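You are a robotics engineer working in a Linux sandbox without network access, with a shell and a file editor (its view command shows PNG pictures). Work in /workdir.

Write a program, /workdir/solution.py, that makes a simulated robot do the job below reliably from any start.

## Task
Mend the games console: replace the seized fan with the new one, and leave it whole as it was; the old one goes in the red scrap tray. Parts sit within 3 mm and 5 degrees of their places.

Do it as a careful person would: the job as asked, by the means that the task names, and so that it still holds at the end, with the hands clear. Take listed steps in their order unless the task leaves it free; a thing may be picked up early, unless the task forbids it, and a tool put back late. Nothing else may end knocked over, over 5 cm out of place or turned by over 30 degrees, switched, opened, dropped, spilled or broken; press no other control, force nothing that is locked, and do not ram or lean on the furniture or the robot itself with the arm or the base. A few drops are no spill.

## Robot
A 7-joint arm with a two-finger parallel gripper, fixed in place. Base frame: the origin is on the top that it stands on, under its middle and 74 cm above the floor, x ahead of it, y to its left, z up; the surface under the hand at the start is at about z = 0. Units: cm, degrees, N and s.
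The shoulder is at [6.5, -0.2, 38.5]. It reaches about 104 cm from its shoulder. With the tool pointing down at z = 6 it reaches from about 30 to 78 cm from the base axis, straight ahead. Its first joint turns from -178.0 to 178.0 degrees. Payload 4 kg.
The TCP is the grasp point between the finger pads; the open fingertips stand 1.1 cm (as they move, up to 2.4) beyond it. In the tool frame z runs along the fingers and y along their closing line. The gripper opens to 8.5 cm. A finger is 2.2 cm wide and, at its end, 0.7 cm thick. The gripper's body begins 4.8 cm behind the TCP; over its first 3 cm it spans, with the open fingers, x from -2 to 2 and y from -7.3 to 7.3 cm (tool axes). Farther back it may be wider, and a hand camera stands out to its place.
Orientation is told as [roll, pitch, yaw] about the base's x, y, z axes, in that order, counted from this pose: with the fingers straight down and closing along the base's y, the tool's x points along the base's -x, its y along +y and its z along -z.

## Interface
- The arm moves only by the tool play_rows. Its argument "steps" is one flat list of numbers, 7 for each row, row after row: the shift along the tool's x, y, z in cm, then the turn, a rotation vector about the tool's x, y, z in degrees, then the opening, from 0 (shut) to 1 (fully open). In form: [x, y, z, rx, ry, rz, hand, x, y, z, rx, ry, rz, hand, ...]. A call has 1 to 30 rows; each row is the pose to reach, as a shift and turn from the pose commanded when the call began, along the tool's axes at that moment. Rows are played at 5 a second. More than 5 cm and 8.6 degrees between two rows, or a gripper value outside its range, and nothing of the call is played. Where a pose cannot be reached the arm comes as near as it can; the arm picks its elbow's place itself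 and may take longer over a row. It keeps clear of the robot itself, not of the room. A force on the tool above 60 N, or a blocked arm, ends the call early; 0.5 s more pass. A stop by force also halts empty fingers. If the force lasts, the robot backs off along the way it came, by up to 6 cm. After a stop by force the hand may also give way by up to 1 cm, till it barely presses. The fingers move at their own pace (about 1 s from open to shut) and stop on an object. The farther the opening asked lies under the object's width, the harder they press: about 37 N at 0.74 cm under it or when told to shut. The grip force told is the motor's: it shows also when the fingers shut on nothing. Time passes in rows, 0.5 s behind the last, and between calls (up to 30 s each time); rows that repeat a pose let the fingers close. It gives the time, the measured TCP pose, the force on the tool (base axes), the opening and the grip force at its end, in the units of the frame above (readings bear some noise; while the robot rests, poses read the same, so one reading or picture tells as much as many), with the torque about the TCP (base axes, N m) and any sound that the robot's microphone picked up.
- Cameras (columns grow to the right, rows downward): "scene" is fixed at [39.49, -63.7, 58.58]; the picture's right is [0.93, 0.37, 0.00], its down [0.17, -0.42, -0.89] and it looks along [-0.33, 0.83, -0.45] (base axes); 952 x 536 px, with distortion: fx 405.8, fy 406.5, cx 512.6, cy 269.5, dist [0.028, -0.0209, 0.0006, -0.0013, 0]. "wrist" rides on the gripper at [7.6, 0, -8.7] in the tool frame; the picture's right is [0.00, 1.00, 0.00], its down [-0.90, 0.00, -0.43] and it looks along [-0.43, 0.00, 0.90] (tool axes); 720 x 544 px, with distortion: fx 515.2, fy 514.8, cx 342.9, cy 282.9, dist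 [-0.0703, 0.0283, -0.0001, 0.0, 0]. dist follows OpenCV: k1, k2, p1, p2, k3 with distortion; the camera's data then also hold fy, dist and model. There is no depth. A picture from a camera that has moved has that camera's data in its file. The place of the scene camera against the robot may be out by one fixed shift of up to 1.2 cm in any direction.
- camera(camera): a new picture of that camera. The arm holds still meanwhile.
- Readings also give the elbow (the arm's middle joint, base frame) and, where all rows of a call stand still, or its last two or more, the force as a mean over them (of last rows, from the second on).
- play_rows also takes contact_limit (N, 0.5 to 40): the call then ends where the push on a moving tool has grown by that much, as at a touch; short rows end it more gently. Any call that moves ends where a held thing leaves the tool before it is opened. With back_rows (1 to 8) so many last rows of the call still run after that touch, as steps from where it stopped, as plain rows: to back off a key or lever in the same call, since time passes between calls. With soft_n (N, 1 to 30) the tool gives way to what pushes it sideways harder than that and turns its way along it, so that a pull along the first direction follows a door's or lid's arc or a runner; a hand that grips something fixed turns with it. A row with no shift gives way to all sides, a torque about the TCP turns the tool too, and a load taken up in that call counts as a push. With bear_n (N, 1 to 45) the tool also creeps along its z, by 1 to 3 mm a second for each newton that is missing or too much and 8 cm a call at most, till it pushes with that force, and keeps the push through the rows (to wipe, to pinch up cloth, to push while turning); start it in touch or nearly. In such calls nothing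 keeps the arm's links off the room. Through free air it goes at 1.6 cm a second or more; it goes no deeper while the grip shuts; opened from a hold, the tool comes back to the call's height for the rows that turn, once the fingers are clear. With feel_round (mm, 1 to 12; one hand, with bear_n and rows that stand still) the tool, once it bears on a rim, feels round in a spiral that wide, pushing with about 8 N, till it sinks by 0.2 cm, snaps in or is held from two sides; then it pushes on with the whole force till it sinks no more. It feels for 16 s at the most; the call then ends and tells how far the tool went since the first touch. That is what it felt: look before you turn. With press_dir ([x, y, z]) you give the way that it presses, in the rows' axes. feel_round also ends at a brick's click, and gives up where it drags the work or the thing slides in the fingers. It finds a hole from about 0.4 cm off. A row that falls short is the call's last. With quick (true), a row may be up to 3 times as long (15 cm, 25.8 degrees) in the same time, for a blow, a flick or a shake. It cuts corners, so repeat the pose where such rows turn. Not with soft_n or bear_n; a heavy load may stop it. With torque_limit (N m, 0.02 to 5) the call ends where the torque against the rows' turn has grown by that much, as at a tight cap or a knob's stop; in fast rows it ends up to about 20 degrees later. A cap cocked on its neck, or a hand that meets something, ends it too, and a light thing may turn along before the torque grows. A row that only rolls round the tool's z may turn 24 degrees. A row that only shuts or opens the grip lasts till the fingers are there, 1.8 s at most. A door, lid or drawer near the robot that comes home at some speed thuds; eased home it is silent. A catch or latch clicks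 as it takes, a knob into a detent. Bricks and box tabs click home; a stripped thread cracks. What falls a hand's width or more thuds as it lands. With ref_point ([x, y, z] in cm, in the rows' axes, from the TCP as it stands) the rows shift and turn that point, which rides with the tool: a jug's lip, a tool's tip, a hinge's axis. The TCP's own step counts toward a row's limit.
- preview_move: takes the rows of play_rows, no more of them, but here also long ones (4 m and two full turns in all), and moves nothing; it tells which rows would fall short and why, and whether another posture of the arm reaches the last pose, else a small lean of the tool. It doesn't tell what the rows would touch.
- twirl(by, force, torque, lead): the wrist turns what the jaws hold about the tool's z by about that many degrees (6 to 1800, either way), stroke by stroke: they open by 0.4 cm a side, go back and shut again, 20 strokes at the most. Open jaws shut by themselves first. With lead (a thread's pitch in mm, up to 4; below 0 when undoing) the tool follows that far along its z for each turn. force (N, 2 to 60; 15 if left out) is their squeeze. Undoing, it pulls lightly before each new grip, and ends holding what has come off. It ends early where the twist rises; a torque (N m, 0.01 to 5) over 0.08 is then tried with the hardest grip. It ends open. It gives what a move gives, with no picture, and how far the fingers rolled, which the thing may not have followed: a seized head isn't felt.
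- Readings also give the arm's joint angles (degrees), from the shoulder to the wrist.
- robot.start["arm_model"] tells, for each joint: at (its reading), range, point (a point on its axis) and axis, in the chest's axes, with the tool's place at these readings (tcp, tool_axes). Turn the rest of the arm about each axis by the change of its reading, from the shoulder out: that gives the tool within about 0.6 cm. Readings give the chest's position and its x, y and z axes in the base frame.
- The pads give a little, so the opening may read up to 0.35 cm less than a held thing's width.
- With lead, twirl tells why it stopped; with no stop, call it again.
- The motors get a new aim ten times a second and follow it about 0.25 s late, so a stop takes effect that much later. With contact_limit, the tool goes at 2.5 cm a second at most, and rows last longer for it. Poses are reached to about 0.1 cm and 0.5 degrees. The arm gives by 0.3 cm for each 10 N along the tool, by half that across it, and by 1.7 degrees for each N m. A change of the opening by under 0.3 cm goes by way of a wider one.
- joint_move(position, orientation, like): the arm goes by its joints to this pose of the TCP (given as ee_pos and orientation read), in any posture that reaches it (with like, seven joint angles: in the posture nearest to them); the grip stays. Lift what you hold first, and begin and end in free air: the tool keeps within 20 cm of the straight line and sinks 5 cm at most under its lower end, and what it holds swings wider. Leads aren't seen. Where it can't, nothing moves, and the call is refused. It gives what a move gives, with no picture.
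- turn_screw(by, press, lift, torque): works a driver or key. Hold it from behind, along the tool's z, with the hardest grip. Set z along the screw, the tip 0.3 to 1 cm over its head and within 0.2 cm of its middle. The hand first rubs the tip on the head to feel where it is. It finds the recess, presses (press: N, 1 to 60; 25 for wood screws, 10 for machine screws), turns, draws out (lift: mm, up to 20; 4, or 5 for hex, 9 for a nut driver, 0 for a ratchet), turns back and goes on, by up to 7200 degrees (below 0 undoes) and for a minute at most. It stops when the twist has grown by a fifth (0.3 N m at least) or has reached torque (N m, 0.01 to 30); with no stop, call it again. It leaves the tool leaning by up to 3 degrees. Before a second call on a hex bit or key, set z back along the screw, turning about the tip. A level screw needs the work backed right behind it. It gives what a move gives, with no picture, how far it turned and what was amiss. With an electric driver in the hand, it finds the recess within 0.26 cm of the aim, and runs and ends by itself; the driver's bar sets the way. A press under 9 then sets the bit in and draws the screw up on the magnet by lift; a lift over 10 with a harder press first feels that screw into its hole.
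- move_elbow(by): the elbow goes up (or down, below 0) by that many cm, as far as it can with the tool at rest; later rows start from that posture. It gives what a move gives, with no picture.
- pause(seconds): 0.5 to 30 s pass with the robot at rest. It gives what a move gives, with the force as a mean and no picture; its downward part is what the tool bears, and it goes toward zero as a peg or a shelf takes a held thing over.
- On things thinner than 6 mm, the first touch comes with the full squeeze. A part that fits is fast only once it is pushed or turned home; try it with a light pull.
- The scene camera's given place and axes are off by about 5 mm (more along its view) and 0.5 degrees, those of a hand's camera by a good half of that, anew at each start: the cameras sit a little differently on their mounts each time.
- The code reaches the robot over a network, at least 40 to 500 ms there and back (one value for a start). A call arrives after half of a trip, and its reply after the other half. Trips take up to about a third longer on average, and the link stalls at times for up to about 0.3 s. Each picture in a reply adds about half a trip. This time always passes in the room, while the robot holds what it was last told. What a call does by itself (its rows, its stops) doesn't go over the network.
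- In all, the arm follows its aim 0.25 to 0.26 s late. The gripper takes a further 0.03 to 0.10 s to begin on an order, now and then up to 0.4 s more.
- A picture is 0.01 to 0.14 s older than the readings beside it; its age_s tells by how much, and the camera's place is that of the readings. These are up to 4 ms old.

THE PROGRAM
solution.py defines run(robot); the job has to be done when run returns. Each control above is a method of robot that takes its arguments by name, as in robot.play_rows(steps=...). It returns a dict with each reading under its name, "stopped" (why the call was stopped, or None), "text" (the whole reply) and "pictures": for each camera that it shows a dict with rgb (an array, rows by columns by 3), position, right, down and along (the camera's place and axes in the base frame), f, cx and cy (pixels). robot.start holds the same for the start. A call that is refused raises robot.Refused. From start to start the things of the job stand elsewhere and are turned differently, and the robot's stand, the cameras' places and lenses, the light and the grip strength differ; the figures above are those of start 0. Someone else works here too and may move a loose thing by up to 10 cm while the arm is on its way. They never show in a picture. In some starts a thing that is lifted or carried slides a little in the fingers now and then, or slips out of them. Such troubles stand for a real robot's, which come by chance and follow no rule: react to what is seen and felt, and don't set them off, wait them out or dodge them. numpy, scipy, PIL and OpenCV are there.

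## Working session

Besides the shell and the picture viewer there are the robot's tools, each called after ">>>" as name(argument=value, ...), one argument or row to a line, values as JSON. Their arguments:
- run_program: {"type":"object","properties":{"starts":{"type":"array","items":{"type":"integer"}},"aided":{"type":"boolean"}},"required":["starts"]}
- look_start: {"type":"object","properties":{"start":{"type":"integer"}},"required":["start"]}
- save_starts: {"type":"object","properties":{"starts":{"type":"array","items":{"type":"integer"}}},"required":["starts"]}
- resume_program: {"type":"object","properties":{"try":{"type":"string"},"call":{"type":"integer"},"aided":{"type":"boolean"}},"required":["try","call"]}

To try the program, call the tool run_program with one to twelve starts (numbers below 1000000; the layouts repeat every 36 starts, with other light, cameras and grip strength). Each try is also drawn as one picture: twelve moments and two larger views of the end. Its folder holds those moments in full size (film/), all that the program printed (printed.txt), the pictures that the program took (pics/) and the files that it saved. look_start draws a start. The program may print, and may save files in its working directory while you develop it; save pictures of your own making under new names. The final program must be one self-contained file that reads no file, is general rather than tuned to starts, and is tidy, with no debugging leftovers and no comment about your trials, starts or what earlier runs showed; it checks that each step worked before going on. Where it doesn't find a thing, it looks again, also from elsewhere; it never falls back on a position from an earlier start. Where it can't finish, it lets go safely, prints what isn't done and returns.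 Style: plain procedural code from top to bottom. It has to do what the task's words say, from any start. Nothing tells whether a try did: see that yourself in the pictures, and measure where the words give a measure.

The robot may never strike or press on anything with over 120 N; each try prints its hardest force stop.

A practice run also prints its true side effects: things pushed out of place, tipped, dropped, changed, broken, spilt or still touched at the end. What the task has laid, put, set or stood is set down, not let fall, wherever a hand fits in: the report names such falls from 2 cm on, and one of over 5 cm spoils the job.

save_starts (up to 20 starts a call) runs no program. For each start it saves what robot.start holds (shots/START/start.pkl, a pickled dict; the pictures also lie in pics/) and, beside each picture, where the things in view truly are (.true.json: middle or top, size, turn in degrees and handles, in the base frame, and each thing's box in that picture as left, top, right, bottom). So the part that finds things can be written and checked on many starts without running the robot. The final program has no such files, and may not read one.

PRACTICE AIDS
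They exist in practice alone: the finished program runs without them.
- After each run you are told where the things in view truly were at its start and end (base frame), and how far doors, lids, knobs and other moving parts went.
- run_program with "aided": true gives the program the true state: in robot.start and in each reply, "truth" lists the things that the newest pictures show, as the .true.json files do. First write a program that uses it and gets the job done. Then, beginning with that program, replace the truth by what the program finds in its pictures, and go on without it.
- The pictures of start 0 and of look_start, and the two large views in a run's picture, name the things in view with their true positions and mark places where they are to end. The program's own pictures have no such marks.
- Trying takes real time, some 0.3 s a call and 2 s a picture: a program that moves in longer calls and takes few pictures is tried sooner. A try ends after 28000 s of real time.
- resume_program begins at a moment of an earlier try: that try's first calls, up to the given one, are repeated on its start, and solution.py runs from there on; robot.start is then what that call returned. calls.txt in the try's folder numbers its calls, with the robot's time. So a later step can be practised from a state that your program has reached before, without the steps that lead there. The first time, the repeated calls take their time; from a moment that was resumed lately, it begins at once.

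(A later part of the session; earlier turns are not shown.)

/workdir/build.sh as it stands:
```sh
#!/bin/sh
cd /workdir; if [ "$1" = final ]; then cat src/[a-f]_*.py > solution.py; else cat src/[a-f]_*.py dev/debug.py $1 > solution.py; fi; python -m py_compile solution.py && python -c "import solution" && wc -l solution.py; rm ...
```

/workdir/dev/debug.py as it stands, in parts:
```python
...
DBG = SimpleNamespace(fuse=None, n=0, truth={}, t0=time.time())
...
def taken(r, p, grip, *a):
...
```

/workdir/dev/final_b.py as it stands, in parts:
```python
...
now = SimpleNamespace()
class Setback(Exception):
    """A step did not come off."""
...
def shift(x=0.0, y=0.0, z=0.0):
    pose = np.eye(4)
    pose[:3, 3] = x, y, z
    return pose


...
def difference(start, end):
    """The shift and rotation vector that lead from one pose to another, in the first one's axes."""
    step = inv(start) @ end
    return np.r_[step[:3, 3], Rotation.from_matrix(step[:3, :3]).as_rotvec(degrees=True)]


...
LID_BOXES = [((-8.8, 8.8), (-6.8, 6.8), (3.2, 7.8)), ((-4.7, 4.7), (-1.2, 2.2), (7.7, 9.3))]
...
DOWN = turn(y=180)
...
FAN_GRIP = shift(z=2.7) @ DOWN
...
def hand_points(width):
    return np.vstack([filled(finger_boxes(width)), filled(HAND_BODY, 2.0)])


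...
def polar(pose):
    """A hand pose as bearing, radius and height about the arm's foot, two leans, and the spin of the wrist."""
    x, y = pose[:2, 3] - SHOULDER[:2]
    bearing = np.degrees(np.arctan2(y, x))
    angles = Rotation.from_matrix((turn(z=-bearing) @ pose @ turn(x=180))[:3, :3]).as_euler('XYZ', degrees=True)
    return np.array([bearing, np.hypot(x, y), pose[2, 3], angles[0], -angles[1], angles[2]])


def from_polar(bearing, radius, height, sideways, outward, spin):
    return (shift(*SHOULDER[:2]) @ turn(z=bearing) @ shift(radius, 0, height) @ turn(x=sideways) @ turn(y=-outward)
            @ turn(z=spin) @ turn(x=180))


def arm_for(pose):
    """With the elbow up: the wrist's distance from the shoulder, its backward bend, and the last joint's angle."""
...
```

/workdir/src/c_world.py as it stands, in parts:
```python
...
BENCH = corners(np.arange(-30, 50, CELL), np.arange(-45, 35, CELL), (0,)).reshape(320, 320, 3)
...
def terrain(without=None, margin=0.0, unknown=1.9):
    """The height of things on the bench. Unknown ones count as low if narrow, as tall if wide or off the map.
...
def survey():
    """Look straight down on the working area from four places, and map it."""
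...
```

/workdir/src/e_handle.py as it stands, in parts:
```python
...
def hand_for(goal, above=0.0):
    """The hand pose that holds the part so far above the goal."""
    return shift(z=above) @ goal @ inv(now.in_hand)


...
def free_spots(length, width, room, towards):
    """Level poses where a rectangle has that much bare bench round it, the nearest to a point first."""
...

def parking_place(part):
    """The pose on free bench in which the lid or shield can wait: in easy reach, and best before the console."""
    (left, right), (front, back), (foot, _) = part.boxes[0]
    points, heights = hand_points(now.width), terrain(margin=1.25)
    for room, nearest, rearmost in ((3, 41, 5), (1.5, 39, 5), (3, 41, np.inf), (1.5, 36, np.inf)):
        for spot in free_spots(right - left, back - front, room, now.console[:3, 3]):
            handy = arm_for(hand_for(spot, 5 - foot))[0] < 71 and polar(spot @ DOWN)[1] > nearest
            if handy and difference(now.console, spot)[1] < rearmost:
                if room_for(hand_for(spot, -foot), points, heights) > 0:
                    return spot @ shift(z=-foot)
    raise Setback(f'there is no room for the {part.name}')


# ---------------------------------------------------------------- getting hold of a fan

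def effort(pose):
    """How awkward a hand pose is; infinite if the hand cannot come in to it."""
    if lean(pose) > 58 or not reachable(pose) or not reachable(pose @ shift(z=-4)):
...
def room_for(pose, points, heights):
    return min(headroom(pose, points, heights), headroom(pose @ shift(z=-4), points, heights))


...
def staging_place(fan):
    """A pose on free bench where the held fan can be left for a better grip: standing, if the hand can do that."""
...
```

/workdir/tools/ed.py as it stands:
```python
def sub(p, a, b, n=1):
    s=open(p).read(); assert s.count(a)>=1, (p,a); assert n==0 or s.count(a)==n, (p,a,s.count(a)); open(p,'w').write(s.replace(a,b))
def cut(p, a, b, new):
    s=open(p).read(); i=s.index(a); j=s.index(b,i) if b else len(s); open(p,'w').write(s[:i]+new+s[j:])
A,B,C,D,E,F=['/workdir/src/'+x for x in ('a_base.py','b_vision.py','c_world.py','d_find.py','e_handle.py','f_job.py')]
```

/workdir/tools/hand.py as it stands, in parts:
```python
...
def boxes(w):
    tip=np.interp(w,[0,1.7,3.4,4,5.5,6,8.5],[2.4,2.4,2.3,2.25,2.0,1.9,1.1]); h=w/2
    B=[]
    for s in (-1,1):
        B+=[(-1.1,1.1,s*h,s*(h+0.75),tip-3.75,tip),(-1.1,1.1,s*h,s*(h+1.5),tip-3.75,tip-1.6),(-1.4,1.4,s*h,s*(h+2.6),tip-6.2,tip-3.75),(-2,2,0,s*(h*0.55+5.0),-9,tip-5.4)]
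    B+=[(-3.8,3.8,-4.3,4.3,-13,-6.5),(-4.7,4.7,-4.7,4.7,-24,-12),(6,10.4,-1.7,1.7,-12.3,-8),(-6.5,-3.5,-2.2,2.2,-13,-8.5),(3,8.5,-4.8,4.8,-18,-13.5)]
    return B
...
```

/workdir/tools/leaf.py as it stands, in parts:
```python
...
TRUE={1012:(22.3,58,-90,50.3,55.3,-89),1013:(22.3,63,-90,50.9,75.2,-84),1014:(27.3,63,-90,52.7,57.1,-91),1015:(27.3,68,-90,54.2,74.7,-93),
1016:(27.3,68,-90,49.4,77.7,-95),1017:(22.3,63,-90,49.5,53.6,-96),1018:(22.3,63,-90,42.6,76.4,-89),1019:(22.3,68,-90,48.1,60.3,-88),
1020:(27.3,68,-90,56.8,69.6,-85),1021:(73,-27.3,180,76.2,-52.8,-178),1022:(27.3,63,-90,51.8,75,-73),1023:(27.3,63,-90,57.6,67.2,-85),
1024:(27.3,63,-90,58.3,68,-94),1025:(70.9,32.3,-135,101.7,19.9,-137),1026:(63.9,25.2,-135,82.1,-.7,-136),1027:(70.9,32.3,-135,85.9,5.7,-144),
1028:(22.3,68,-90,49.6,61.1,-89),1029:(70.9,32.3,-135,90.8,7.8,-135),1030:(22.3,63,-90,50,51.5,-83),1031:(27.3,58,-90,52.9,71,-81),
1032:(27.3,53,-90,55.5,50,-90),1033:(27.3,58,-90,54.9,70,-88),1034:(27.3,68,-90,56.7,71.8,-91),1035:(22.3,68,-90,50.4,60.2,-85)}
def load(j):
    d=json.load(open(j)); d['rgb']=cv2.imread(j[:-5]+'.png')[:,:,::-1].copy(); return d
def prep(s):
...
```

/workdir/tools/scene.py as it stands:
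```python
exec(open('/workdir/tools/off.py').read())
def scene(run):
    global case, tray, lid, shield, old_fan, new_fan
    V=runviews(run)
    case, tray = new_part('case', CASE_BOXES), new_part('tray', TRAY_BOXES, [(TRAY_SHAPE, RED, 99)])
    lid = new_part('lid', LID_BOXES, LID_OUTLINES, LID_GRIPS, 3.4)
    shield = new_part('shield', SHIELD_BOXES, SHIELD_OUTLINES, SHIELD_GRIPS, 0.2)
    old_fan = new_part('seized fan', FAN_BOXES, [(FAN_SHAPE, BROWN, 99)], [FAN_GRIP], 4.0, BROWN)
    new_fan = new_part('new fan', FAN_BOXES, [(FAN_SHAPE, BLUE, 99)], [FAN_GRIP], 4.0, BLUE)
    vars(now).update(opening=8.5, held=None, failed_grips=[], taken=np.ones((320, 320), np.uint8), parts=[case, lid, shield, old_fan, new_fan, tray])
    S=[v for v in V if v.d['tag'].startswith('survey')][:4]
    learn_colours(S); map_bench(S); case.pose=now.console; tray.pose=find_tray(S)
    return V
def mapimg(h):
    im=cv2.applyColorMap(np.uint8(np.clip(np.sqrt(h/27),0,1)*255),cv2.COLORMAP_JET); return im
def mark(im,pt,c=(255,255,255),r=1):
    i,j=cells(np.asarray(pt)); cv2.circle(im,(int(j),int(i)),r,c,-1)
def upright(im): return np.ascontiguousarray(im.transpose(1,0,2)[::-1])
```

View /workdir/view/m.png

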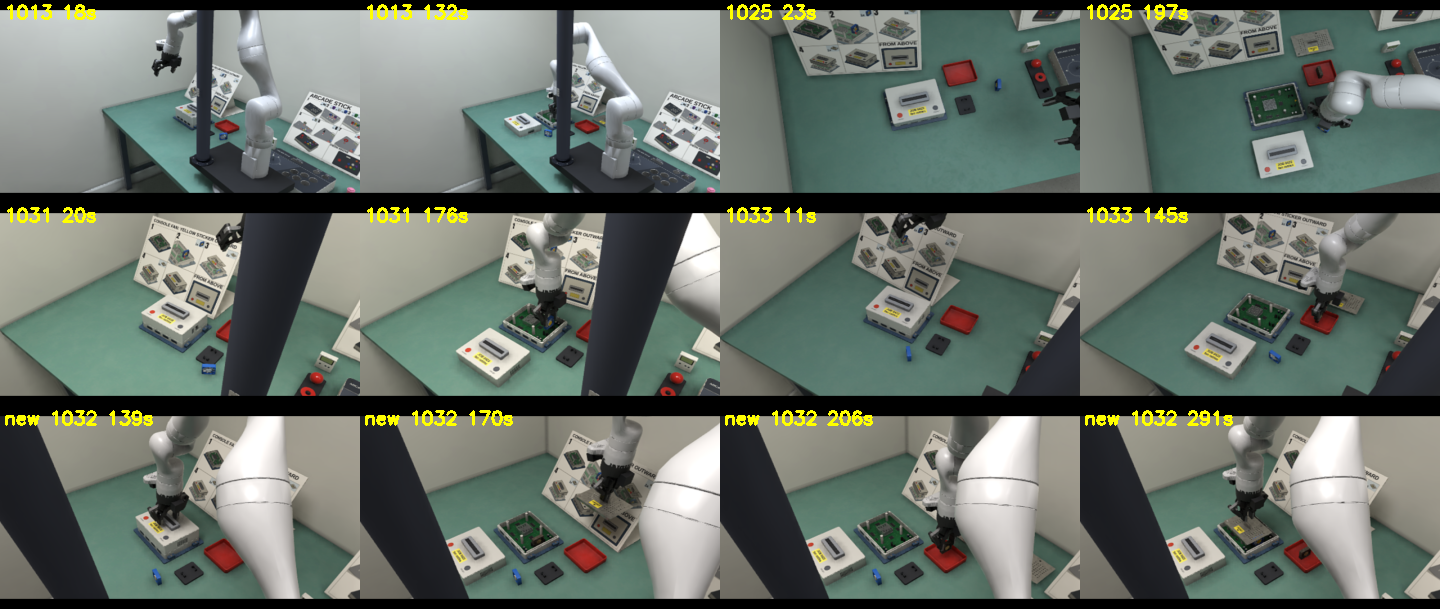

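```bash
cd /workdir && python - <<'E'
exec(open('/workdir/tools/ed.py').read())
def where(t): return [f for f in (A,B,C,D,E,F) if t in open(f).read()][0]
p=where('def parking_place(')
cut(p,'def parking_place(',"    raise Setback(f'there is no room for the {part.name}')",'''def parking_place(part):
    """The pose on free bench in which the lid or shield can wait: in easy reach, and best before the console.

    The lid goes well out from the arm's foot, to leave the nearer bench to the shield.
    """
    (left, right), (front, back), (foot, _) = part.boxes[0]
    points, heights, towards = hand_points(now.width), terrain(margin=1.25), now.console
    if part.boxes is LID_BOXES:
        bearing, radius, *_ = polar(now.console @ shift(y=-16) @ DOWN)
        towards = from_polar(bearing, max(radius, 64), 0, 0, 0, 0)
    for room, nearest, rearmost in ((3, 41, 5), (1.5, 39, 5), (3, 41, np.inf), (1.5, 36, np.inf)):
        for spot in free_spots(right - left, back - front, room, towards[:3, 3]):
            handy = arm_for(hand_for(spot, 5 - foot))[0] < 71 and polar(spot @ DOWN)[1] > nearest
            if handy and difference(now.console, spot)[1] < rearmost:
                if room_for(hand_for(spot, -foot), points, heights) > 0:
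                    return spot @ shift(z=-foot)
''')
E
cat > tools/park.py <<'E'
__name__='x'
exec(open('/workdir/tools/leaf.py').read())
for s in TRUE:
    out=[]
    for staged in (0,1):
        true=prep(s)
        # the loose fan is the small island on the map
        n,lab,st,cen=cv2.connectedComponentsWithStats(now.taken)
        isl=[k for k in range(1,n) if 40<st[k,4]<420 and 20<cen[k][0]<250 and 20<cen[k][1]<295]
        if isl:
            k=min(isl,key=lambda k:st[k,4]); new_fan.pose=now.console@shift(*BENCH[int(cen[k][1]),int(cen[k][0])][:2],2)
            if staged: now.taken[lab==k]=0
        if staged:
            now.held,now.in_hand,now.width,now.gap=new_fan,inv(FAN_GRIP),4.0,1.6; new_fan.pose=staging_place(new_fan)
        for part in (lid,shield):
            now.held,now.in_hand,now.width=part,inv(part.grips[0]),part.width; part.pose=now.console
            try: g=parking_place(part); part.pose=g; out+=['(%d,%d)r%d'%(*(inv(now.console)@g)[:2,3].round(),round(polar(g@DOWN)[1]))]
            except Setback as e: out.append(e)
        out.append('|')
    print(s,*out)
E
timeout 560 python tools/park.py
```

```text
1012 (-6,-19)r64 (14,-27)r45 | (-6,-19)r64 (14,-25)r45 |
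1013 (0,-17)r63 (20,-15)r43 | (-2,-17)r65 (18,-23)r45 |
1014 (-6,-19)r69 (14,-25)r49 | (-2,-19)r65 (18,-25)r45 |
1015 (0,-19)r68 (20,-21)r48 | (-2,-19)r70 (18,-29)r51 |
1016 (0,-19)r68 (20,-15)r48 | (-2,-19)r70 (18,-25)r50 |
1017 (0,-19)r63 (20,-21)r43 | (0,-19)r63 (20,-25)r44 |
1018 (0,-27)r64 (20,-15)r43 | (0,-19)r63 (20,-25)r44 |
1019 (0,-19)r68 (20,-21)r48 | (-2,-19)r70 (18,-23)r50 |
1020 (0,-19)r68 (20,-21)r48 | (-4,-19)r72 (16,-27)r52 |
1021 (0,-19)r68 (20,-27)r47 | (-2,-19)r69 (18,-25)r49 |
1022 (-10,-27)r73 (18,-15)r45 | (-2,-17)r65 (18,-25)r45 |
1023 (0,-19)r63 (20,-21)r43 | (-2,-19)r65 (18,-25)r45 |
1024 (0,-17)r63 (20,-17)r43 | (0,-17)r63 (20,-23)r43 |
1025 (0,-19)r69 (20,-15)r49 | (-2,-19)r71 (18,-25)r51 |
1026 (-4,-17)r63 (16,-17)r43 | (-4,-17)r63 (16,-25)r43 |
1027 (0,-19)r69 (20,-19)r49 | (-2,-19)r71 (18,-25)r51 |
1028 (-6,-25)r75 (24,-15)r44 | (-2,-19)r70 (18,-25)r51 |
1029 (0,-19)r69 (20,-17)r49 | (-2,-19)r71 (18,-25)r51 |
1030 (0,-17)r63 (20,-15)r43 | (0,-17)r63 (20,-25)r44 |
1031 (-6,-17)r64 (14,-21)r44 | (-6,-17)r64 (14,-25)r44 |
1032 (-14,-27)r67 (12,-23)r41 | (-10,-19)r63 (10,-25)r43 |
1033 (-6,-19)r64 (14,-25)r44 | (-6,-19)r64 (14,-25)r44 |
1034 (0,-19)r68 (20,-15)r48 | (-2,-19)r70 (18,-25)r50 |
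1035 (0,-19)r68 (20,-25)r49 | (-2,-19)r70 (18,-25)r51 |
```

```bash
cd /workdir && cat >> dev/leaf.py <<'E'

_withdraw = withdraw
def withdraw():
    _withdraw()
    gap = DBG.gap
    try: survey()
    except Exception as e: print('no last survey', e)
    DBG.gap = gap
E
./build.sh dev/leaf.py
```

```text
1290 solution.py
```

>>> run_program(
  starts=[2016,2017,2018,2019,2044,2045,2046,2047,2048,2049,2050,2051],
  aided=true,
)

```text
start 2016: the program ran to its end; ended at 275 s after 185 calls; force stops 0; side effects: none; picture: runs/043_start2016/film.png
truly, at the start (base frame, cm): new fan middle [32.0, 64.9, 2.0], turned 14.0 degrees; console lid middle [22.3, 58.0, 6.3], turned -90.0 degrees; red scrap tray top [31.3, 39.0, 0.4], turned -90.0 degrees; red scrap tray middle [31.3, 39.0, 1.3], turned -90.0 degrees; memory card middle [35.3, 11.5, 3.3], turned -90.0 degrees; fan holder middle [18.3, 40.5, 0.9], turned -90.0 degrees; leaflet middle [54.2, -9.0, 13.3], turned -90.0 degrees
truly, at the end (base frame, cm): console lid middle [22.3, 58.0, 6.3], turned -90.0 degrees; seized fan middle [31.3, 39.2, 2.4], turned -90.0 degrees; red scrap tray top [31.3, 39.0, 0.4], turned -90.0 degrees; fan holder middle [18.3, 40.5, 0.9], turned -90.0 degrees
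 shield slipped out of the fingers; The console is mended and closed; the seized fan is in the tray. | real 202 s, 55 views
least gap to a leaflet (5.2, 60.5, 'travel<look_at<examine_fan<<genexpr><examine<prepare')

start 2017: the program ran to its end; ended at 266 s after 140 calls; force stops 0; side effects: none; picture: runs/043_start2017/film.png
truly, at the start (base frame, cm): new fan middle [26.0, 43.3, 2.0], turned 174.0 degrees; console lid middle [27.3, 68.0, 6.3], turned -90.0 degrees; red scrap tray top [36.3, 49.0, 0.4], turned -90.0 degrees; fan holder middle [23.3, 50.5, 0.9], turned -90.0 degrees
truly, at the end (base frame, cm): console lid middle [27.3, 68.0, 6.3], turned -90.0 degrees; seized fan middle [36.4, 49.2, 2.4], turned -91.0 degrees; red scrap tray top [36.3, 49.0, 0.4], turned -90.0 degrees; fan holder middle [23.3, 50.5, 0.9], turned -90.0 degrees
The console is mended and closed; the seized fan is in the tray. | real 183 s, 42 views
least gap to a leaflet (5.1, 138.3, 'set_fingers<let_go<set_down<scrap')

start 2018: the program ran to its end; ended at 228 s after 144 calls; force stops 0; side effects: none; picture: runs/043_start2018/film.png
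truly, at the start (base frame, cm): new fan middle [47.2, -13.6, 2.4], turned -113.0 degrees; console lid middle [68.0, -22.3, 6.3], turned 180.0 degrees; red scrap tray top [49.0, -31.3, 0.4], turned 180.0 degrees
truly, at the end (base frame, cm): console lid middle [68.0, -22.3, 6.3], turned -180.0 degrees; seized fan middle [49.1, -31.3, 2.4], turned 179.0 degrees; red scrap tray top [49.0, -31.3, 0.4], turned -180.0 degrees; fan holder middle [51.0, -16.4, 0.9], turned 145.0 degrees
The console is mended and closed; the seized fan is in the tray. | real 165 s, 43 views
least gap to a leaflet (6.8, 127.3, 'move<set_down<scrap')

start 2019: the program ran to its end; ended at 220 s after 139 calls; force stops 0; side effects: none; picture: runs/043_start2019/film.png
truly, at the start (base frame, cm): new fan middle [31.0, 31.2, 2.0], turned -50.0 degrees; console lid middle [22.3, 58.0, 6.3], turned -90.0 degrees; red scrap tray top [28.5, 40.6, 0.4], turned 95.0 degrees; fan holder middle [18.3, 40.5, 0.9], turned -90.0 degrees; red scrap tray middle [28.5, 40.6, 1.3], turned 95.0 degrees
truly, at the end (base frame, cm): console lid middle [22.3, 58.0, 6.3], turned -90.0 degrees; seized fan middle [28.7, 40.9, 2.4], turned -86.0 degrees; red scrap tray top [28.5, 40.6, 0.4], turned 95.0 degrees; fan holder middle [18.3, 40.5, 0.9], turned -90.0 degrees
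The console is mended and closed; the seized fan is in the tray. | real 168 s, 42 views
least gap to a leaflet (99, 0)

start 2044: the program ran to its end; ended at 234 s after 163 calls; force stops 0; side effects: none; picture: runs/043_start2044/film.png
truly, at the start (base frame, cm): new fan middle [10.2, 47.3, 2.4], turned -161.0 degrees; console lid middle [22.3, 68.0, 6.3], turned -90.0 degrees; red scrap tray top [31.3, 49.0, 0.4], turned -90.0 degrees; memory card middle [35.3, 21.5, 3.3], turned -90.0 degrees; ball top middle [28.2, 21.5, 3.0], turned -90.0 degrees; leaflet middle [47.6, 57.6, 13.3], turned -90.0 degrees; leaflet middle [54.2, 1.0, 13.3], turned -90.0 degrees; dust washer middle [22.6, 21.5, 1.9], turned -90.0 degrees; red scrap tray middle [31.3, 49.0, 1.3], turned -90.0 degrees; peg holder middle [22.6, 21.5, 1.2], turned -90.0 degrees; shaft sleeve middle [17.0, 21.5, 2.1], turned -90.0 degrees
truly, at the end (base frame, cm): console lid middle [22.3, 68.0, 6.3], turned -90.0 degrees; seized fan middle [31.4, 49.2, 2.4], turned -90.0 degrees; red scrap tray top [31.3, 49.0, 0.4], turned -90.0 degrees; fan holder middle [12.5, 52.6, 0.9], turned -84.0 degrees
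 lid is not where it was; The console is mended and closed; the seized fan is in the tray. | real 183 s, 51 views
least gap to a leaflet (3.8, 122.0, 'move<set_down<scrap')

start 2045: the program ran to its end; ended at 231 s after 154 calls; force stops 0; side effects: none; picture: runs/043_start2045/film.png
truly, at the start (base frame, cm): new fan middle [16.5, 44.2, 2.0], turned -114.0 degrees; console lid middle [22.3, 68.0, 6.3], turned -90.0 degrees; red scrap tray top [31.3, 49.0, 0.4], turned -90.0 degrees; fan holder middle [18.3, 50.5, 0.9], turned -90.0 degrees; red scrap tray middle [31.3, 49.0, 1.3], turned -90.0 degrees; ball top middle [28.2, 21.5, 3.0], turned -90.0 degrees; shaft sleeve middle [17.0, 21.5, 2.1], turned -90.0 degrees; dust washer middle [22.6, 21.5, 1.9], turned -90.0 degrees; peg holder middle [22.6, 21.5, 1.2], turned -90.0 degrees; memory card middle [35.3, 21.5, 3.3], turned -90.0 degrees
truly, at the end (base frame, cm): console lid middle [22.3, 68.0, 6.3], turned -90.0 degrees; seized fan middle [31.4, 49.1, 2.4], turned -91.0 degrees; red scrap tray top [31.3, 49.0, 0.4], turned -90.0 degrees; fan holder middle [18.3, 50.5, 0.9], turned -90.0 degrees
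 lid is not where it was; The console is mended and closed; the seized fan is in the tray. | real 182 s, 49 views
least gap to a leaflet (99, 0)

start 2046: the program ran to its end; ended at 420 s after 215 calls; force stops 0; side effects: none; picture: runs/043_start2046/film.png
truly, at the start (base frame, cm): new fan middle [17.2, 50.0, 2.0], turned 18.0 degrees; console lid middle [27.3, 63.0, 6.3], turned -90.0 degrees; red scrap tray top [36.3, 44.0, 0.4], turned -90.0 degrees; fan holder middle [23.3, 45.5, 0.9], turned -90.0 degrees; red scrap tray middle [36.3, 44.0, 1.3], turned -90.0 degrees; shaft sleeve middle [22.0, 16.5, 2.1], turned -90.0 degrees; dust washer middle [27.6, 16.5, 1.9], turned -90.0 degrees; ball top middle [33.2, 16.5, 3.0], turned -90.0 degrees; peg holder middle [27.6, 16.5, 1.2], turned -90.0 degrees; memory card middle [40.3, 16.5, 3.3], turned -90.0 degrees
truly, at the end (base frame, cm): console lid middle [27.3, 63.0, 6.3], turned -90.0 degrees; seized fan middle [36.4, 44.3, 2.4], turned -90.0 degrees; red scrap tray top [36.3, 44.0, 0.4], turned -90.0 degrees; fan holder middle [23.3, 45.5, 0.9], turned -90.0 degrees
 shield slipped out of the fingers;  shield slipped out of the fingers;  shield slipped out of the fingers;  shield is not where it was; The console is mended and closed; the seized fan is in the tray. | real 264 s, 73 views
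least gap to a leaflet (4.1, 177.9, 'set_fingers<let_go<set_down<scrap')

start 2047: the program ran to its end; ended at 305 s after 190 calls; force stops 0; side effects: none; picture: runs/043_start2047/film.png
truly, at the start (base frame, cm): new fan middle [28.7, 45.5, 0.6], turned 170.0 degrees; console lid middle [27.3, 68.0, 6.3], turned -90.0 degrees; red scrap tray top [36.3, 49.0, 0.4], turned -90.0 degrees
truly, at the end (base frame, cm): console lid middle [27.3, 68.0, 6.3], turned -90.0 degrees; seized fan middle [36.3, 49.4, 2.4], turned -91.0 degrees; red scrap tray top [36.3, 49.0, 0.4], turned -90.0 degrees; fan holder middle [23.8, 50.0, 0.9], turned -90.0 degrees
The console MOVED fan holder ([23.2, 50.5, 0.9], -90.0, 66.4) -> ([23.8, 50.1, 0.9], -90.0, 68.3); The console is mended and closed; the seized fan is in the tray. | real 225 s, 52 views
least gap to a leaflet (99, 0)

start 2048: the program ran to its end; ended at 281 s after 174 calls; force stops 0; side effects: none; picture: runs/043_start2048/film.png
truly, at the start (base frame, cm): new fan middle [22.8, 44.9, 1.0], turned 165.0 degrees; console lid middle [22.3, 68.0, 6.3], turned -90.0 degrees; red scrap tray top [31.3, 49.0, 0.4], turned -90.0 degrees; memory card middle [35.3, 21.5, 3.3], turned -90.0 degrees; ball top middle [28.2, 21.5, 3.0], turned -90.0 degrees; dust washer middle [22.6, 21.5, 1.9], turned -90.0 degrees; peg holder middle [22.6, 21.5, 1.2], turned -90.0 degrees; red scrap tray middle [31.3, 49.0, 1.3], turned -90.0 degrees; fan holder middle [16.9, 45.7, 0.9], turned -105.0 degrees; leaflet middle [54.2, 1.0, 13.3], turned -90.0 degrees
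truly, at the end (base frame, cm): console lid middle [22.3, 68.0, 6.3], turned -90.0 degrees; seized fan middle [31.4, 49.0, 2.4], turned -91.0 degrees; red scrap tray top [31.3, 49.0, 0.4], turned -90.0 degrees; fan holder middle [16.9, 45.7, 0.9], turned -105.0 degrees
The console is mended and closed; the seized fan is in the tray. | real 203 s, 49 views
least gap to a leaflet (4.9, 169.5, 'travel<scrap')

start 2049: the program ran to its end; ended at 343 s after 211 calls; force stops 0; side effects: none; picture: runs/043_start2049/film.png
truly, at the start (base frame, cm): new fan middle [53.0, -10.0, 2.0], turned -35.0 degrees; console lid middle [68.0, -22.3, 6.3], turned 180.0 degrees; red scrap tray top [49.0, -31.3, 0.4], turned 180.0 degrees; memory card middle [21.5, -35.3, 3.3], turned 180.0 degrees; ball top middle [21.5, -28.2, 3.0], turned 180.0 degrees; leaflet middle [1.0, -54.2, 13.3], turned 180.0 degrees; dust washer middle [21.5, -22.6, 1.9], turned 180.0 degrees; peg holder middle [21.5, -22.6, 1.2], turned -180.0 degrees; shaft sleeve middle [21.5, -17.0, 2.1], turned -180.0 degrees; arcade stick case middle [1.0, -23.3, 4.5], turned 180.0 degrees; red scrap tray middle [49.0, -31.3, 1.3], turned 180.0 degrees
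truly, at the end (base frame, cm): console lid middle [68.0, -22.3, 6.3], turned -180.0 degrees; seized fan middle [49.2, -31.4, 2.4], turned 179.0 degrees; red scrap tray top [49.0, -31.3, 0.4], turned -180.0 degrees; fan holder middle [50.5, -18.3, 0.9], turned 180.0 degrees
 lid slipped out of the fingers;  lid slipped out of the fingers; The console is mended and closed; the seized fan is in the tray. | real 236 s, 63 views
least gap to a leaflet (3.3, 234.2, 'move<set_down<scrap')

start 2050: the program ran to its end; ended at 195 s after 138 calls; force stops 0; side effects: none; picture: runs/043_start2050/film.png
truly, at the start (base frame, cm): new fan middle [26.5, 35.0, 2.0], turned -17.0 degrees; console lid middle [27.3, 63.0, 6.3], turned -90.0 degrees; red scrap tray top [36.3, 44.0, 0.4], turned -90.0 degrees; fan holder middle [23.3, 45.5, 0.9], turned -90.0 degrees; red scrap tray middle [36.3, 44.0, 1.3], turned -90.0 degrees; shaft sleeve middle [22.0, 16.5, 2.1], turned -90.0 degrees; dust washer middle [27.6, 16.5, 1.9], turned -90.0 degrees; ball top middle [33.2, 16.5, 3.0], turned -90.0 degrees; peg holder middle [27.6, 16.5, 1.2], turned -90.0 degrees; memory card middle [40.3, 16.5, 3.3], turned -90.0 degrees
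truly, at the end (base frame, cm): console lid middle [27.3, 63.0, 6.3], turned -90.0 degrees; seized fan middle [36.4, 44.2, 2.4], turned -91.0 degrees; red scrap tray top [36.3, 44.0, 0.4], turned -90.0 degrees; fan holder middle [23.3, 45.5, 0.9], turned -90.0 degrees
The console is mended and closed; the seized fan is in the tray. | real 158 s, 42 views
least gap to a leaflet (99, 0)

start 2051: the program ran to its end; ended at 251 s after 155 calls; force stops 0; side effects: none; picture: runs/043_start2051/film.png
truly, at the start (base frame, cm): new fan middle [14.8, 39.0, 2.0], turned 32.0 degrees; console lid middle [22.3, 63.0, 6.3], turned -90.0 degrees; red scrap tray top [31.3, 44.0, 0.4], turned -90.0 degrees; fan holder middle [18.3, 45.5, 0.9], turned -90.0 degrees
truly, at the end (base frame, cm): console lid middle [22.3, 63.0, 6.3], turned -90.0 degrees; seized fan middle [31.4, 44.3, 2.4], turned -90.0 degrees; red scrap tray top [31.3, 44.0, 0.4], turned -90.0 degrees; fan holder middle [18.3, 45.5, 0.9], turned -90.0 degrees
 lid is not where it was; The console is mended and closed; the seized fan is in the tray. | real 182 s, 49 views
least gap to a leaflet (99, 0)
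```

>>> run_program(
  starts=[2021,2033,2040,2039,2041,2026,2030,2036],
  aided=true,
)

```text
start 2021: the program ran to its end; ended at 250 s after 172 calls; force stops 0; side effects: none; picture: runs/044_start2021/film.png
truly, at the start (base frame, cm): new fan middle [21.8, 36.0, 2.0], turned 70.0 degrees; console lid middle [22.3, 63.0, 6.3], turned -90.0 degrees; red scrap tray top [31.3, 44.0, 0.4], turned -90.0 degrees; memory card middle [35.3, 16.5, 3.3], turned -90.0 degrees; leaflet middle [54.2, -4.0, 13.3], turned -90.0 degrees; ball top middle [28.2, 16.5, 3.0], turned -90.0 degrees; dust washer middle [22.6, 16.5, 1.9], turned -90.0 degrees; peg holder middle [22.6, 16.5, 1.2], turned -90.0 degrees; red scrap tray middle [31.3, 44.0, 1.3], turned -90.0 degrees
truly, at the end (base frame, cm): console lid middle [22.3, 63.0, 6.3], turned -90.0 degrees; seized fan middle [31.3, 44.2, 2.4], turned -90.0 degrees; red scrap tray top [31.3, 44.0, 0.4], turned -90.0 degrees; fan holder middle [18.3, 45.5, 0.9], turned -90.0 degrees
The console is mended and closed; the seized fan is in the tray. | real 176 s, 49 views
least gap to a leaflet (7.7, 229.3, 'move<seat<insert<fit_lid')

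start 2033: the program ran to its end; ended at 279 s after 171 calls; force stops 0; side effects: none; picture: runs/044_start2033/film.png
truly, at the start (base frame, cm): new fan middle [49.7, 10.1, 2.0], turned 28.0 degrees; console lid middle [70.9, 32.3, 6.3], turned -135.0 degrees; red scrap tray top [63.9, 12.5, 0.4], turned -135.0 degrees; memory card middle [47.2, -9.8, 3.3], turned -135.0 degrees; ball top middle [42.2, -4.7, 3.0], turned -135.0 degrees; dust washer middle [38.3, -0.8, 1.9], turned -135.0 degrees; peg holder middle [38.3, -0.8, 1.2], turned -135.0 degrees; red scrap tray middle [63.9, 12.5, 1.3], turned -135.0 degrees; leaflet middle [46.1, -37.6, 13.3], turned -135.0 degrees; shaft sleeve middle [34.3, 3.2, 2.1], turned -135.0 degrees; arcade stick case middle [24.3, -15.8, 4.5], turned -135.0 degrees; fan holder middle [55.7, 22.8, 0.9], turned -135.0 degrees
truly, at the end (base frame, cm): console lid middle [70.9, 32.3, 6.3], turned -135.0 degrees; seized fan middle [64.0, 12.7, 2.4], turned -135.0 degrees; red scrap tray top [64.0, 12.5, 0.4], turned -135.0 degrees; fan holder middle [55.7, 22.8, 0.9], turned -135.0 degrees
The console is mended and closed; the seized fan is in the tray. | real 206 s, 49 views
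least gap to a leaflet (7.8, 256.6, 'move<seat<insert<fit_lid')

start 2040: the program ran to its end; ended at 237 s after 161 calls; force stops 0; side effects: none; picture: runs/044_start2040/film.png
truly, at the start (base frame, cm): new fan middle [14.3, 54.2, 2.0], turned -119.0 degrees; console lid middle [27.3, 53.0, 6.3], turned -90.0 degrees; red scrap tray top [36.3, 34.0, 0.4], turned -90.0 degrees; fan holder middle [23.3, 35.5, 0.9], turned -90.0 degrees
truly, at the end (base frame, cm): console lid middle [27.3, 53.0, 6.3], turned -90.0 degrees; seized fan middle [36.2, 34.4, 2.4], turned -90.0 degrees; red scrap tray top [36.3, 34.0, 0.4], turned -90.0 degrees; fan holder middle [23.3, 35.5, 0.9], turned -90.0 degrees
The console is mended and closed; the seized fan is in the tray. | real 182 s, 47 views
least gap to a leaflet (6.7, 143.2, 'move<set_down<scrap')

start 2039: the program ran to its end; ended at 276 s after 162 calls; force stops 0; side effects: none; picture: runs/044_start2039/film.png
truly, at the start (base frame, cm): new fan middle [17.9, 37.1, 2.0], turned 35.0 degrees; console lid middle [27.3, 58.0, 6.3], turned -90.0 degrees; red scrap tray top [36.3, 39.0, 0.4], turned -90.0 degrees
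truly, at the end (base frame, cm): console lid middle [27.3, 58.0, 6.3], turned -90.0 degrees; seized fan middle [36.3, 39.2, 2.4], turned -90.0 degrees; red scrap tray top [36.3, 39.0, 0.4], turned -90.0 degrees; fan holder middle [23.3, 40.5, 0.9], turned -90.0 degrees
 lid slipped out of the fingers; The console is mended and closed; the seized fan is in the tray. | real 190 s, 49 views
least gap to a leaflet (5.5, 251.5, 'move<seat<insert<fit_lid')

start 2041: the program ran to its end; ended at 239 s after 162 calls; force stops 0; side effects: none; picture: runs/044_start2041/film.png
truly, at the start (base frame, cm): new fan middle [14.4, 46.4, 2.0], turned -51.0 degrees; console lid middle [27.3, 58.0, 6.3], turned -90.0 degrees; red scrap tray top [36.3, 39.0, 0.4], turned -90.0 degrees; red scrap tray middle [36.3, 39.0, 1.3], turned -90.0 degrees; fan holder middle [23.3, 40.5, 0.9], turned -90.0 degrees; ball top middle [33.2, 11.5, 3.0], turned -90.0 degrees; dust washer middle [27.6, 11.5, 1.9], turned -90.0 degrees; shaft sleeve middle [22.0, 11.5, 2.1], turned -90.0 degrees; memory card middle [40.3, 11.5, 3.3], turned -90.0 degrees; peg holder middle [27.6, 11.5, 1.2], turned -90.0 degrees
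truly, at the end (base frame, cm): console lid middle [27.3, 58.0, 6.3], turned -90.0 degrees; seized fan middle [36.4, 39.3, 2.4], turned -91.0 degrees; red scrap tray top [36.3, 39.0, 0.4], turned -90.0 degrees; fan holder middle [23.3, 40.5, 0.9], turned -90.0 degrees
The console is mended and closed; the seized fan is in the tray. | real 182 s, 47 views
least gap to a leaflet (5.1, 218.4, 'move<seat<insert<fit_lid')

start 2026: the program ran to its end; ended at 217 s after 150 calls; force stops 0; side effects: none; picture: runs/044_start2026/film.png
truly, at the start (base frame, cm): new fan middle [10.6, 59.5, 2.0], turned 155.0 degrees; console lid middle [22.3, 63.0, 6.3], turned -90.0 degrees; red scrap tray top [31.3, 44.0, 0.4], turned -90.0 degrees; memory card middle [35.3, 16.5, 3.3], turned -90.0 degrees; ball top middle [28.2, 16.5, 3.0], turned -90.0 degrees; red scrap tray middle [31.3, 44.0, 1.3], turned -90.0 degrees; dust washer middle [22.6, 16.5, 1.9], turned -90.0 degrees; peg holder middle [22.6, 16.5, 1.2], turned -90.0 degrees; shaft sleeve middle [17.0, 16.5, 2.1], turned -90.0 degrees; fan holder middle [18.3, 45.5, 0.9], turned -90.0 degrees
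truly, at the end (base frame, cm): console lid middle [22.3, 63.0, 6.3], turned -90.0 degrees; seized fan middle [31.4, 44.3, 2.4], turned -91.0 degrees; red scrap tray top [31.3, 44.0, 0.4], turned -90.0 degrees; fan holder middle [18.3, 45.5, 0.9], turned -90.0 degrees
The console is mended and closed; the seized fan is in the tray. | real 163 s, 44 views
least gap to a leaflet (5.0, 195.9, 'move<seat<insert<fit_lid')

start 2030: the program ran to its end; ended at 262 s after 142 calls; force stops 0; side effects: none; picture: runs/044_start2030/film.png
truly, at the start (base frame, cm): new fan middle [12.9, 59.5, 2.0], turned -27.0 degrees; console lid middle [27.3, 63.0, 6.3], turned -90.0 degrees; red scrap tray top [36.3, 44.0, 0.4], turned -90.0 degrees; fan holder middle [23.3, 45.5, 0.9], turned -90.0 degrees; red scrap tray middle [36.3, 44.0, 1.3], turned -90.0 degrees; shaft sleeve middle [22.0, 16.5, 2.1], turned -90.0 degrees; dust washer middle [27.6, 16.5, 1.9], turned -90.0 degrees; ball top middle [33.2, 16.5, 3.0], turned -90.0 degrees; peg holder middle [27.6, 16.5, 1.2], turned -90.0 degrees; memory card middle [40.3, 16.5, 3.3], turned -90.0 degrees
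truly, at the end (base frame, cm): console lid middle [27.3, 63.0, 6.3], turned -90.0 degrees; seized fan middle [36.5, 44.0, 2.4], turned -90.0 degrees; red scrap tray top [36.3, 44.0, 0.4], turned -90.0 degrees; fan holder middle [23.3, 45.5, 0.9], turned -90.0 degrees
The console is mended and closed; the seized fan is in the tray. | real 179 s, 42 views
least gap to a leaflet (99, 0)

start 2036: the program ran to its end; ended at 264 s after 140 calls; force stops 0; side effects: none; picture: runs/044_start2036/film.png
truly, at the start (base frame, cm): new fan middle [9.6, 59.2, 2.0], turned -12.0 degrees; console lid middle [22.3, 68.0, 6.3], turned -90.0 degrees; red scrap tray top [31.3, 49.0, 0.4], turned -90.0 degrees; ball top middle [28.2, 21.5, 3.0], turned -90.0 degrees; dust washer middle [22.6, 21.5, 1.9], turned -90.0 degrees; shaft sleeve middle [17.0, 21.5, 2.1], turned -90.0 degrees; fan holder middle [18.3, 50.5, 0.9], turned -90.0 degrees; red scrap tray middle [31.3, 49.0, 1.3], turned -90.0 degrees; memory card middle [35.3, 21.5, 3.3], turned -90.0 degrees; peg holder middle [22.6, 21.5, 1.2], turned -90.0 degrees
truly, at the end (base frame, cm): console lid middle [22.3, 68.0, 6.3], turned -90.0 degrees; seized fan middle [31.3, 49.3, 2.4], turned -91.0 degrees; red scrap tray top [31.3, 49.0, 0.4], turned -90.0 degrees; fan holder middle [18.3, 50.5, 0.9], turned -90.0 degrees
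The console is mended and closed; the seized fan is in the tray. | real 175 s, 42 views
least gap to a leaflet (5.9, 138.2, 'move<set_down<scrap')
```

```bash
cd /workdir && ./build.sh final && cp solution.py dev/final_c.py && awk 'length>120' solution.py; grep -c "DBG\|pickle\|open(" solution.py; for r in runs/044*; do echo $r $(grep -h "set_down ->" $r/log.txt | awk -F'[][]' '{split($4,a," "); printf "(%d,%d) ", a[1],a[2]}') $(grep -h -o "leaflet ([^)]*)" $r/log.txt | head -1); done
```

```text
1158 solution.py
0
runs/044_start2021 (16,-13) (0,-19) (20,-25) (19,9)
runs/044_start2026 (0,-27) (20,-15) (19,8)
runs/044_start2030 (-10,-27) (18,-17) (19,9)
runs/044_start2033 (14,-13) (-2,-19) (18,-25) (19,8)
runs/044_start2036 (-6,-25) (24,-15) (18,9)
runs/044_start2039 (-6,-19) (14,-23) (19,9)
runs/044_start2040 (14,-13) (-10,-19) (10,-25) (18,9)
runs/044_start2041 (16,-13) (-6,-19) (14,-25) (19,9)
```

```bash
cd /workdir && cat > /tmp/l.py <<'E'
import glob,pickle,numpy as np
L={}
for r in sorted(glob.glob('/workdir/runs/0*'))[::-1]:
    k=int(r.split('start')[-1])%36
    if k in L: continue
    for f in sorted(glob.glob(r+'/v0*.pkl'))[:9]:
        T=pickle.load(open(f,'rb')).get('truth') or []
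        lid=[t for t in T if t['name']=='console lid' and 'centre' in t]
        for t in T:
            if t['name']=='leaflet' and lid and np.linalg.norm(np.subtract(t['centre'],lid[0]['centre']))<42: L.setdefault(k,(*t['centre'][:2],t['yaw']))
print('; '.join(f'{3024+k}: {L[k]}' for k in sorted(L))); print('missing',[k for k in range(36) if k not in L])
E
timeout 200 python /tmp/l.py; cmp solution.py dev/final_c.py
```

```text
3024: (46.9, 70.8, -83.0); 3025: (55.0, 67.1, -93.0); 3026: (64.7, -49.4, -174.0); 3027: (49.2, 65.1, -87.0); 3028: (50.3, 55.3, -89.0); 3029: (47.2, 75.9, -94.0); 3030: (52.7, 57.1, -91.0); 3031: (54.2, 74.6, -93.0); 3032: (49.4, 77.7, -95.0); 3033: (49.5, 53.6, -96.0); 3034: (42.6, 76.4, -89.0); 3035: (48.1, 60.3, -88.0); 3036: (56.8, 69.6, -85.0); 3037: (76.2, -52.8, -178.0); 3038: (51.8, 75.0, -73.0); 3039: (57.6, 67.2, -85.0); 3040: (58.3, 68.0, -94.0); 3041: (99.3, 22.4, -145.0); 3042: (82.1, -0.7, -136.0); 3043: (85.9, 5.7, -144.0); 3044: (49.6, 61.1, -89.0); 3045: (90.8, 7.8, -135.0); 3046: (50.0, 51.5, -83.0); 3047: (48.6, 70.7, -91.0); 3048: (55.5, 50.0, -90.0); 3049: (50.6, 69.9, -98.0); 3050: (56.7, 71.8, -91.0); 3051: (50.4, 60.2, -85.0); 3052: (47.6, 57.6, -90.0); 3053: (49.3, 78.5, -80.0); 3054: (53.3, 67.3, -91.0); 3055: (55.6, 65.6, -82.0); 3056: (43.6, 78.2, -90.0); 3057: (59.5, -47.0, 180.0); 3058: (58.3, 71.4, -91.0); 3059: (48.9, 76.6, -80.0)
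missing []
```

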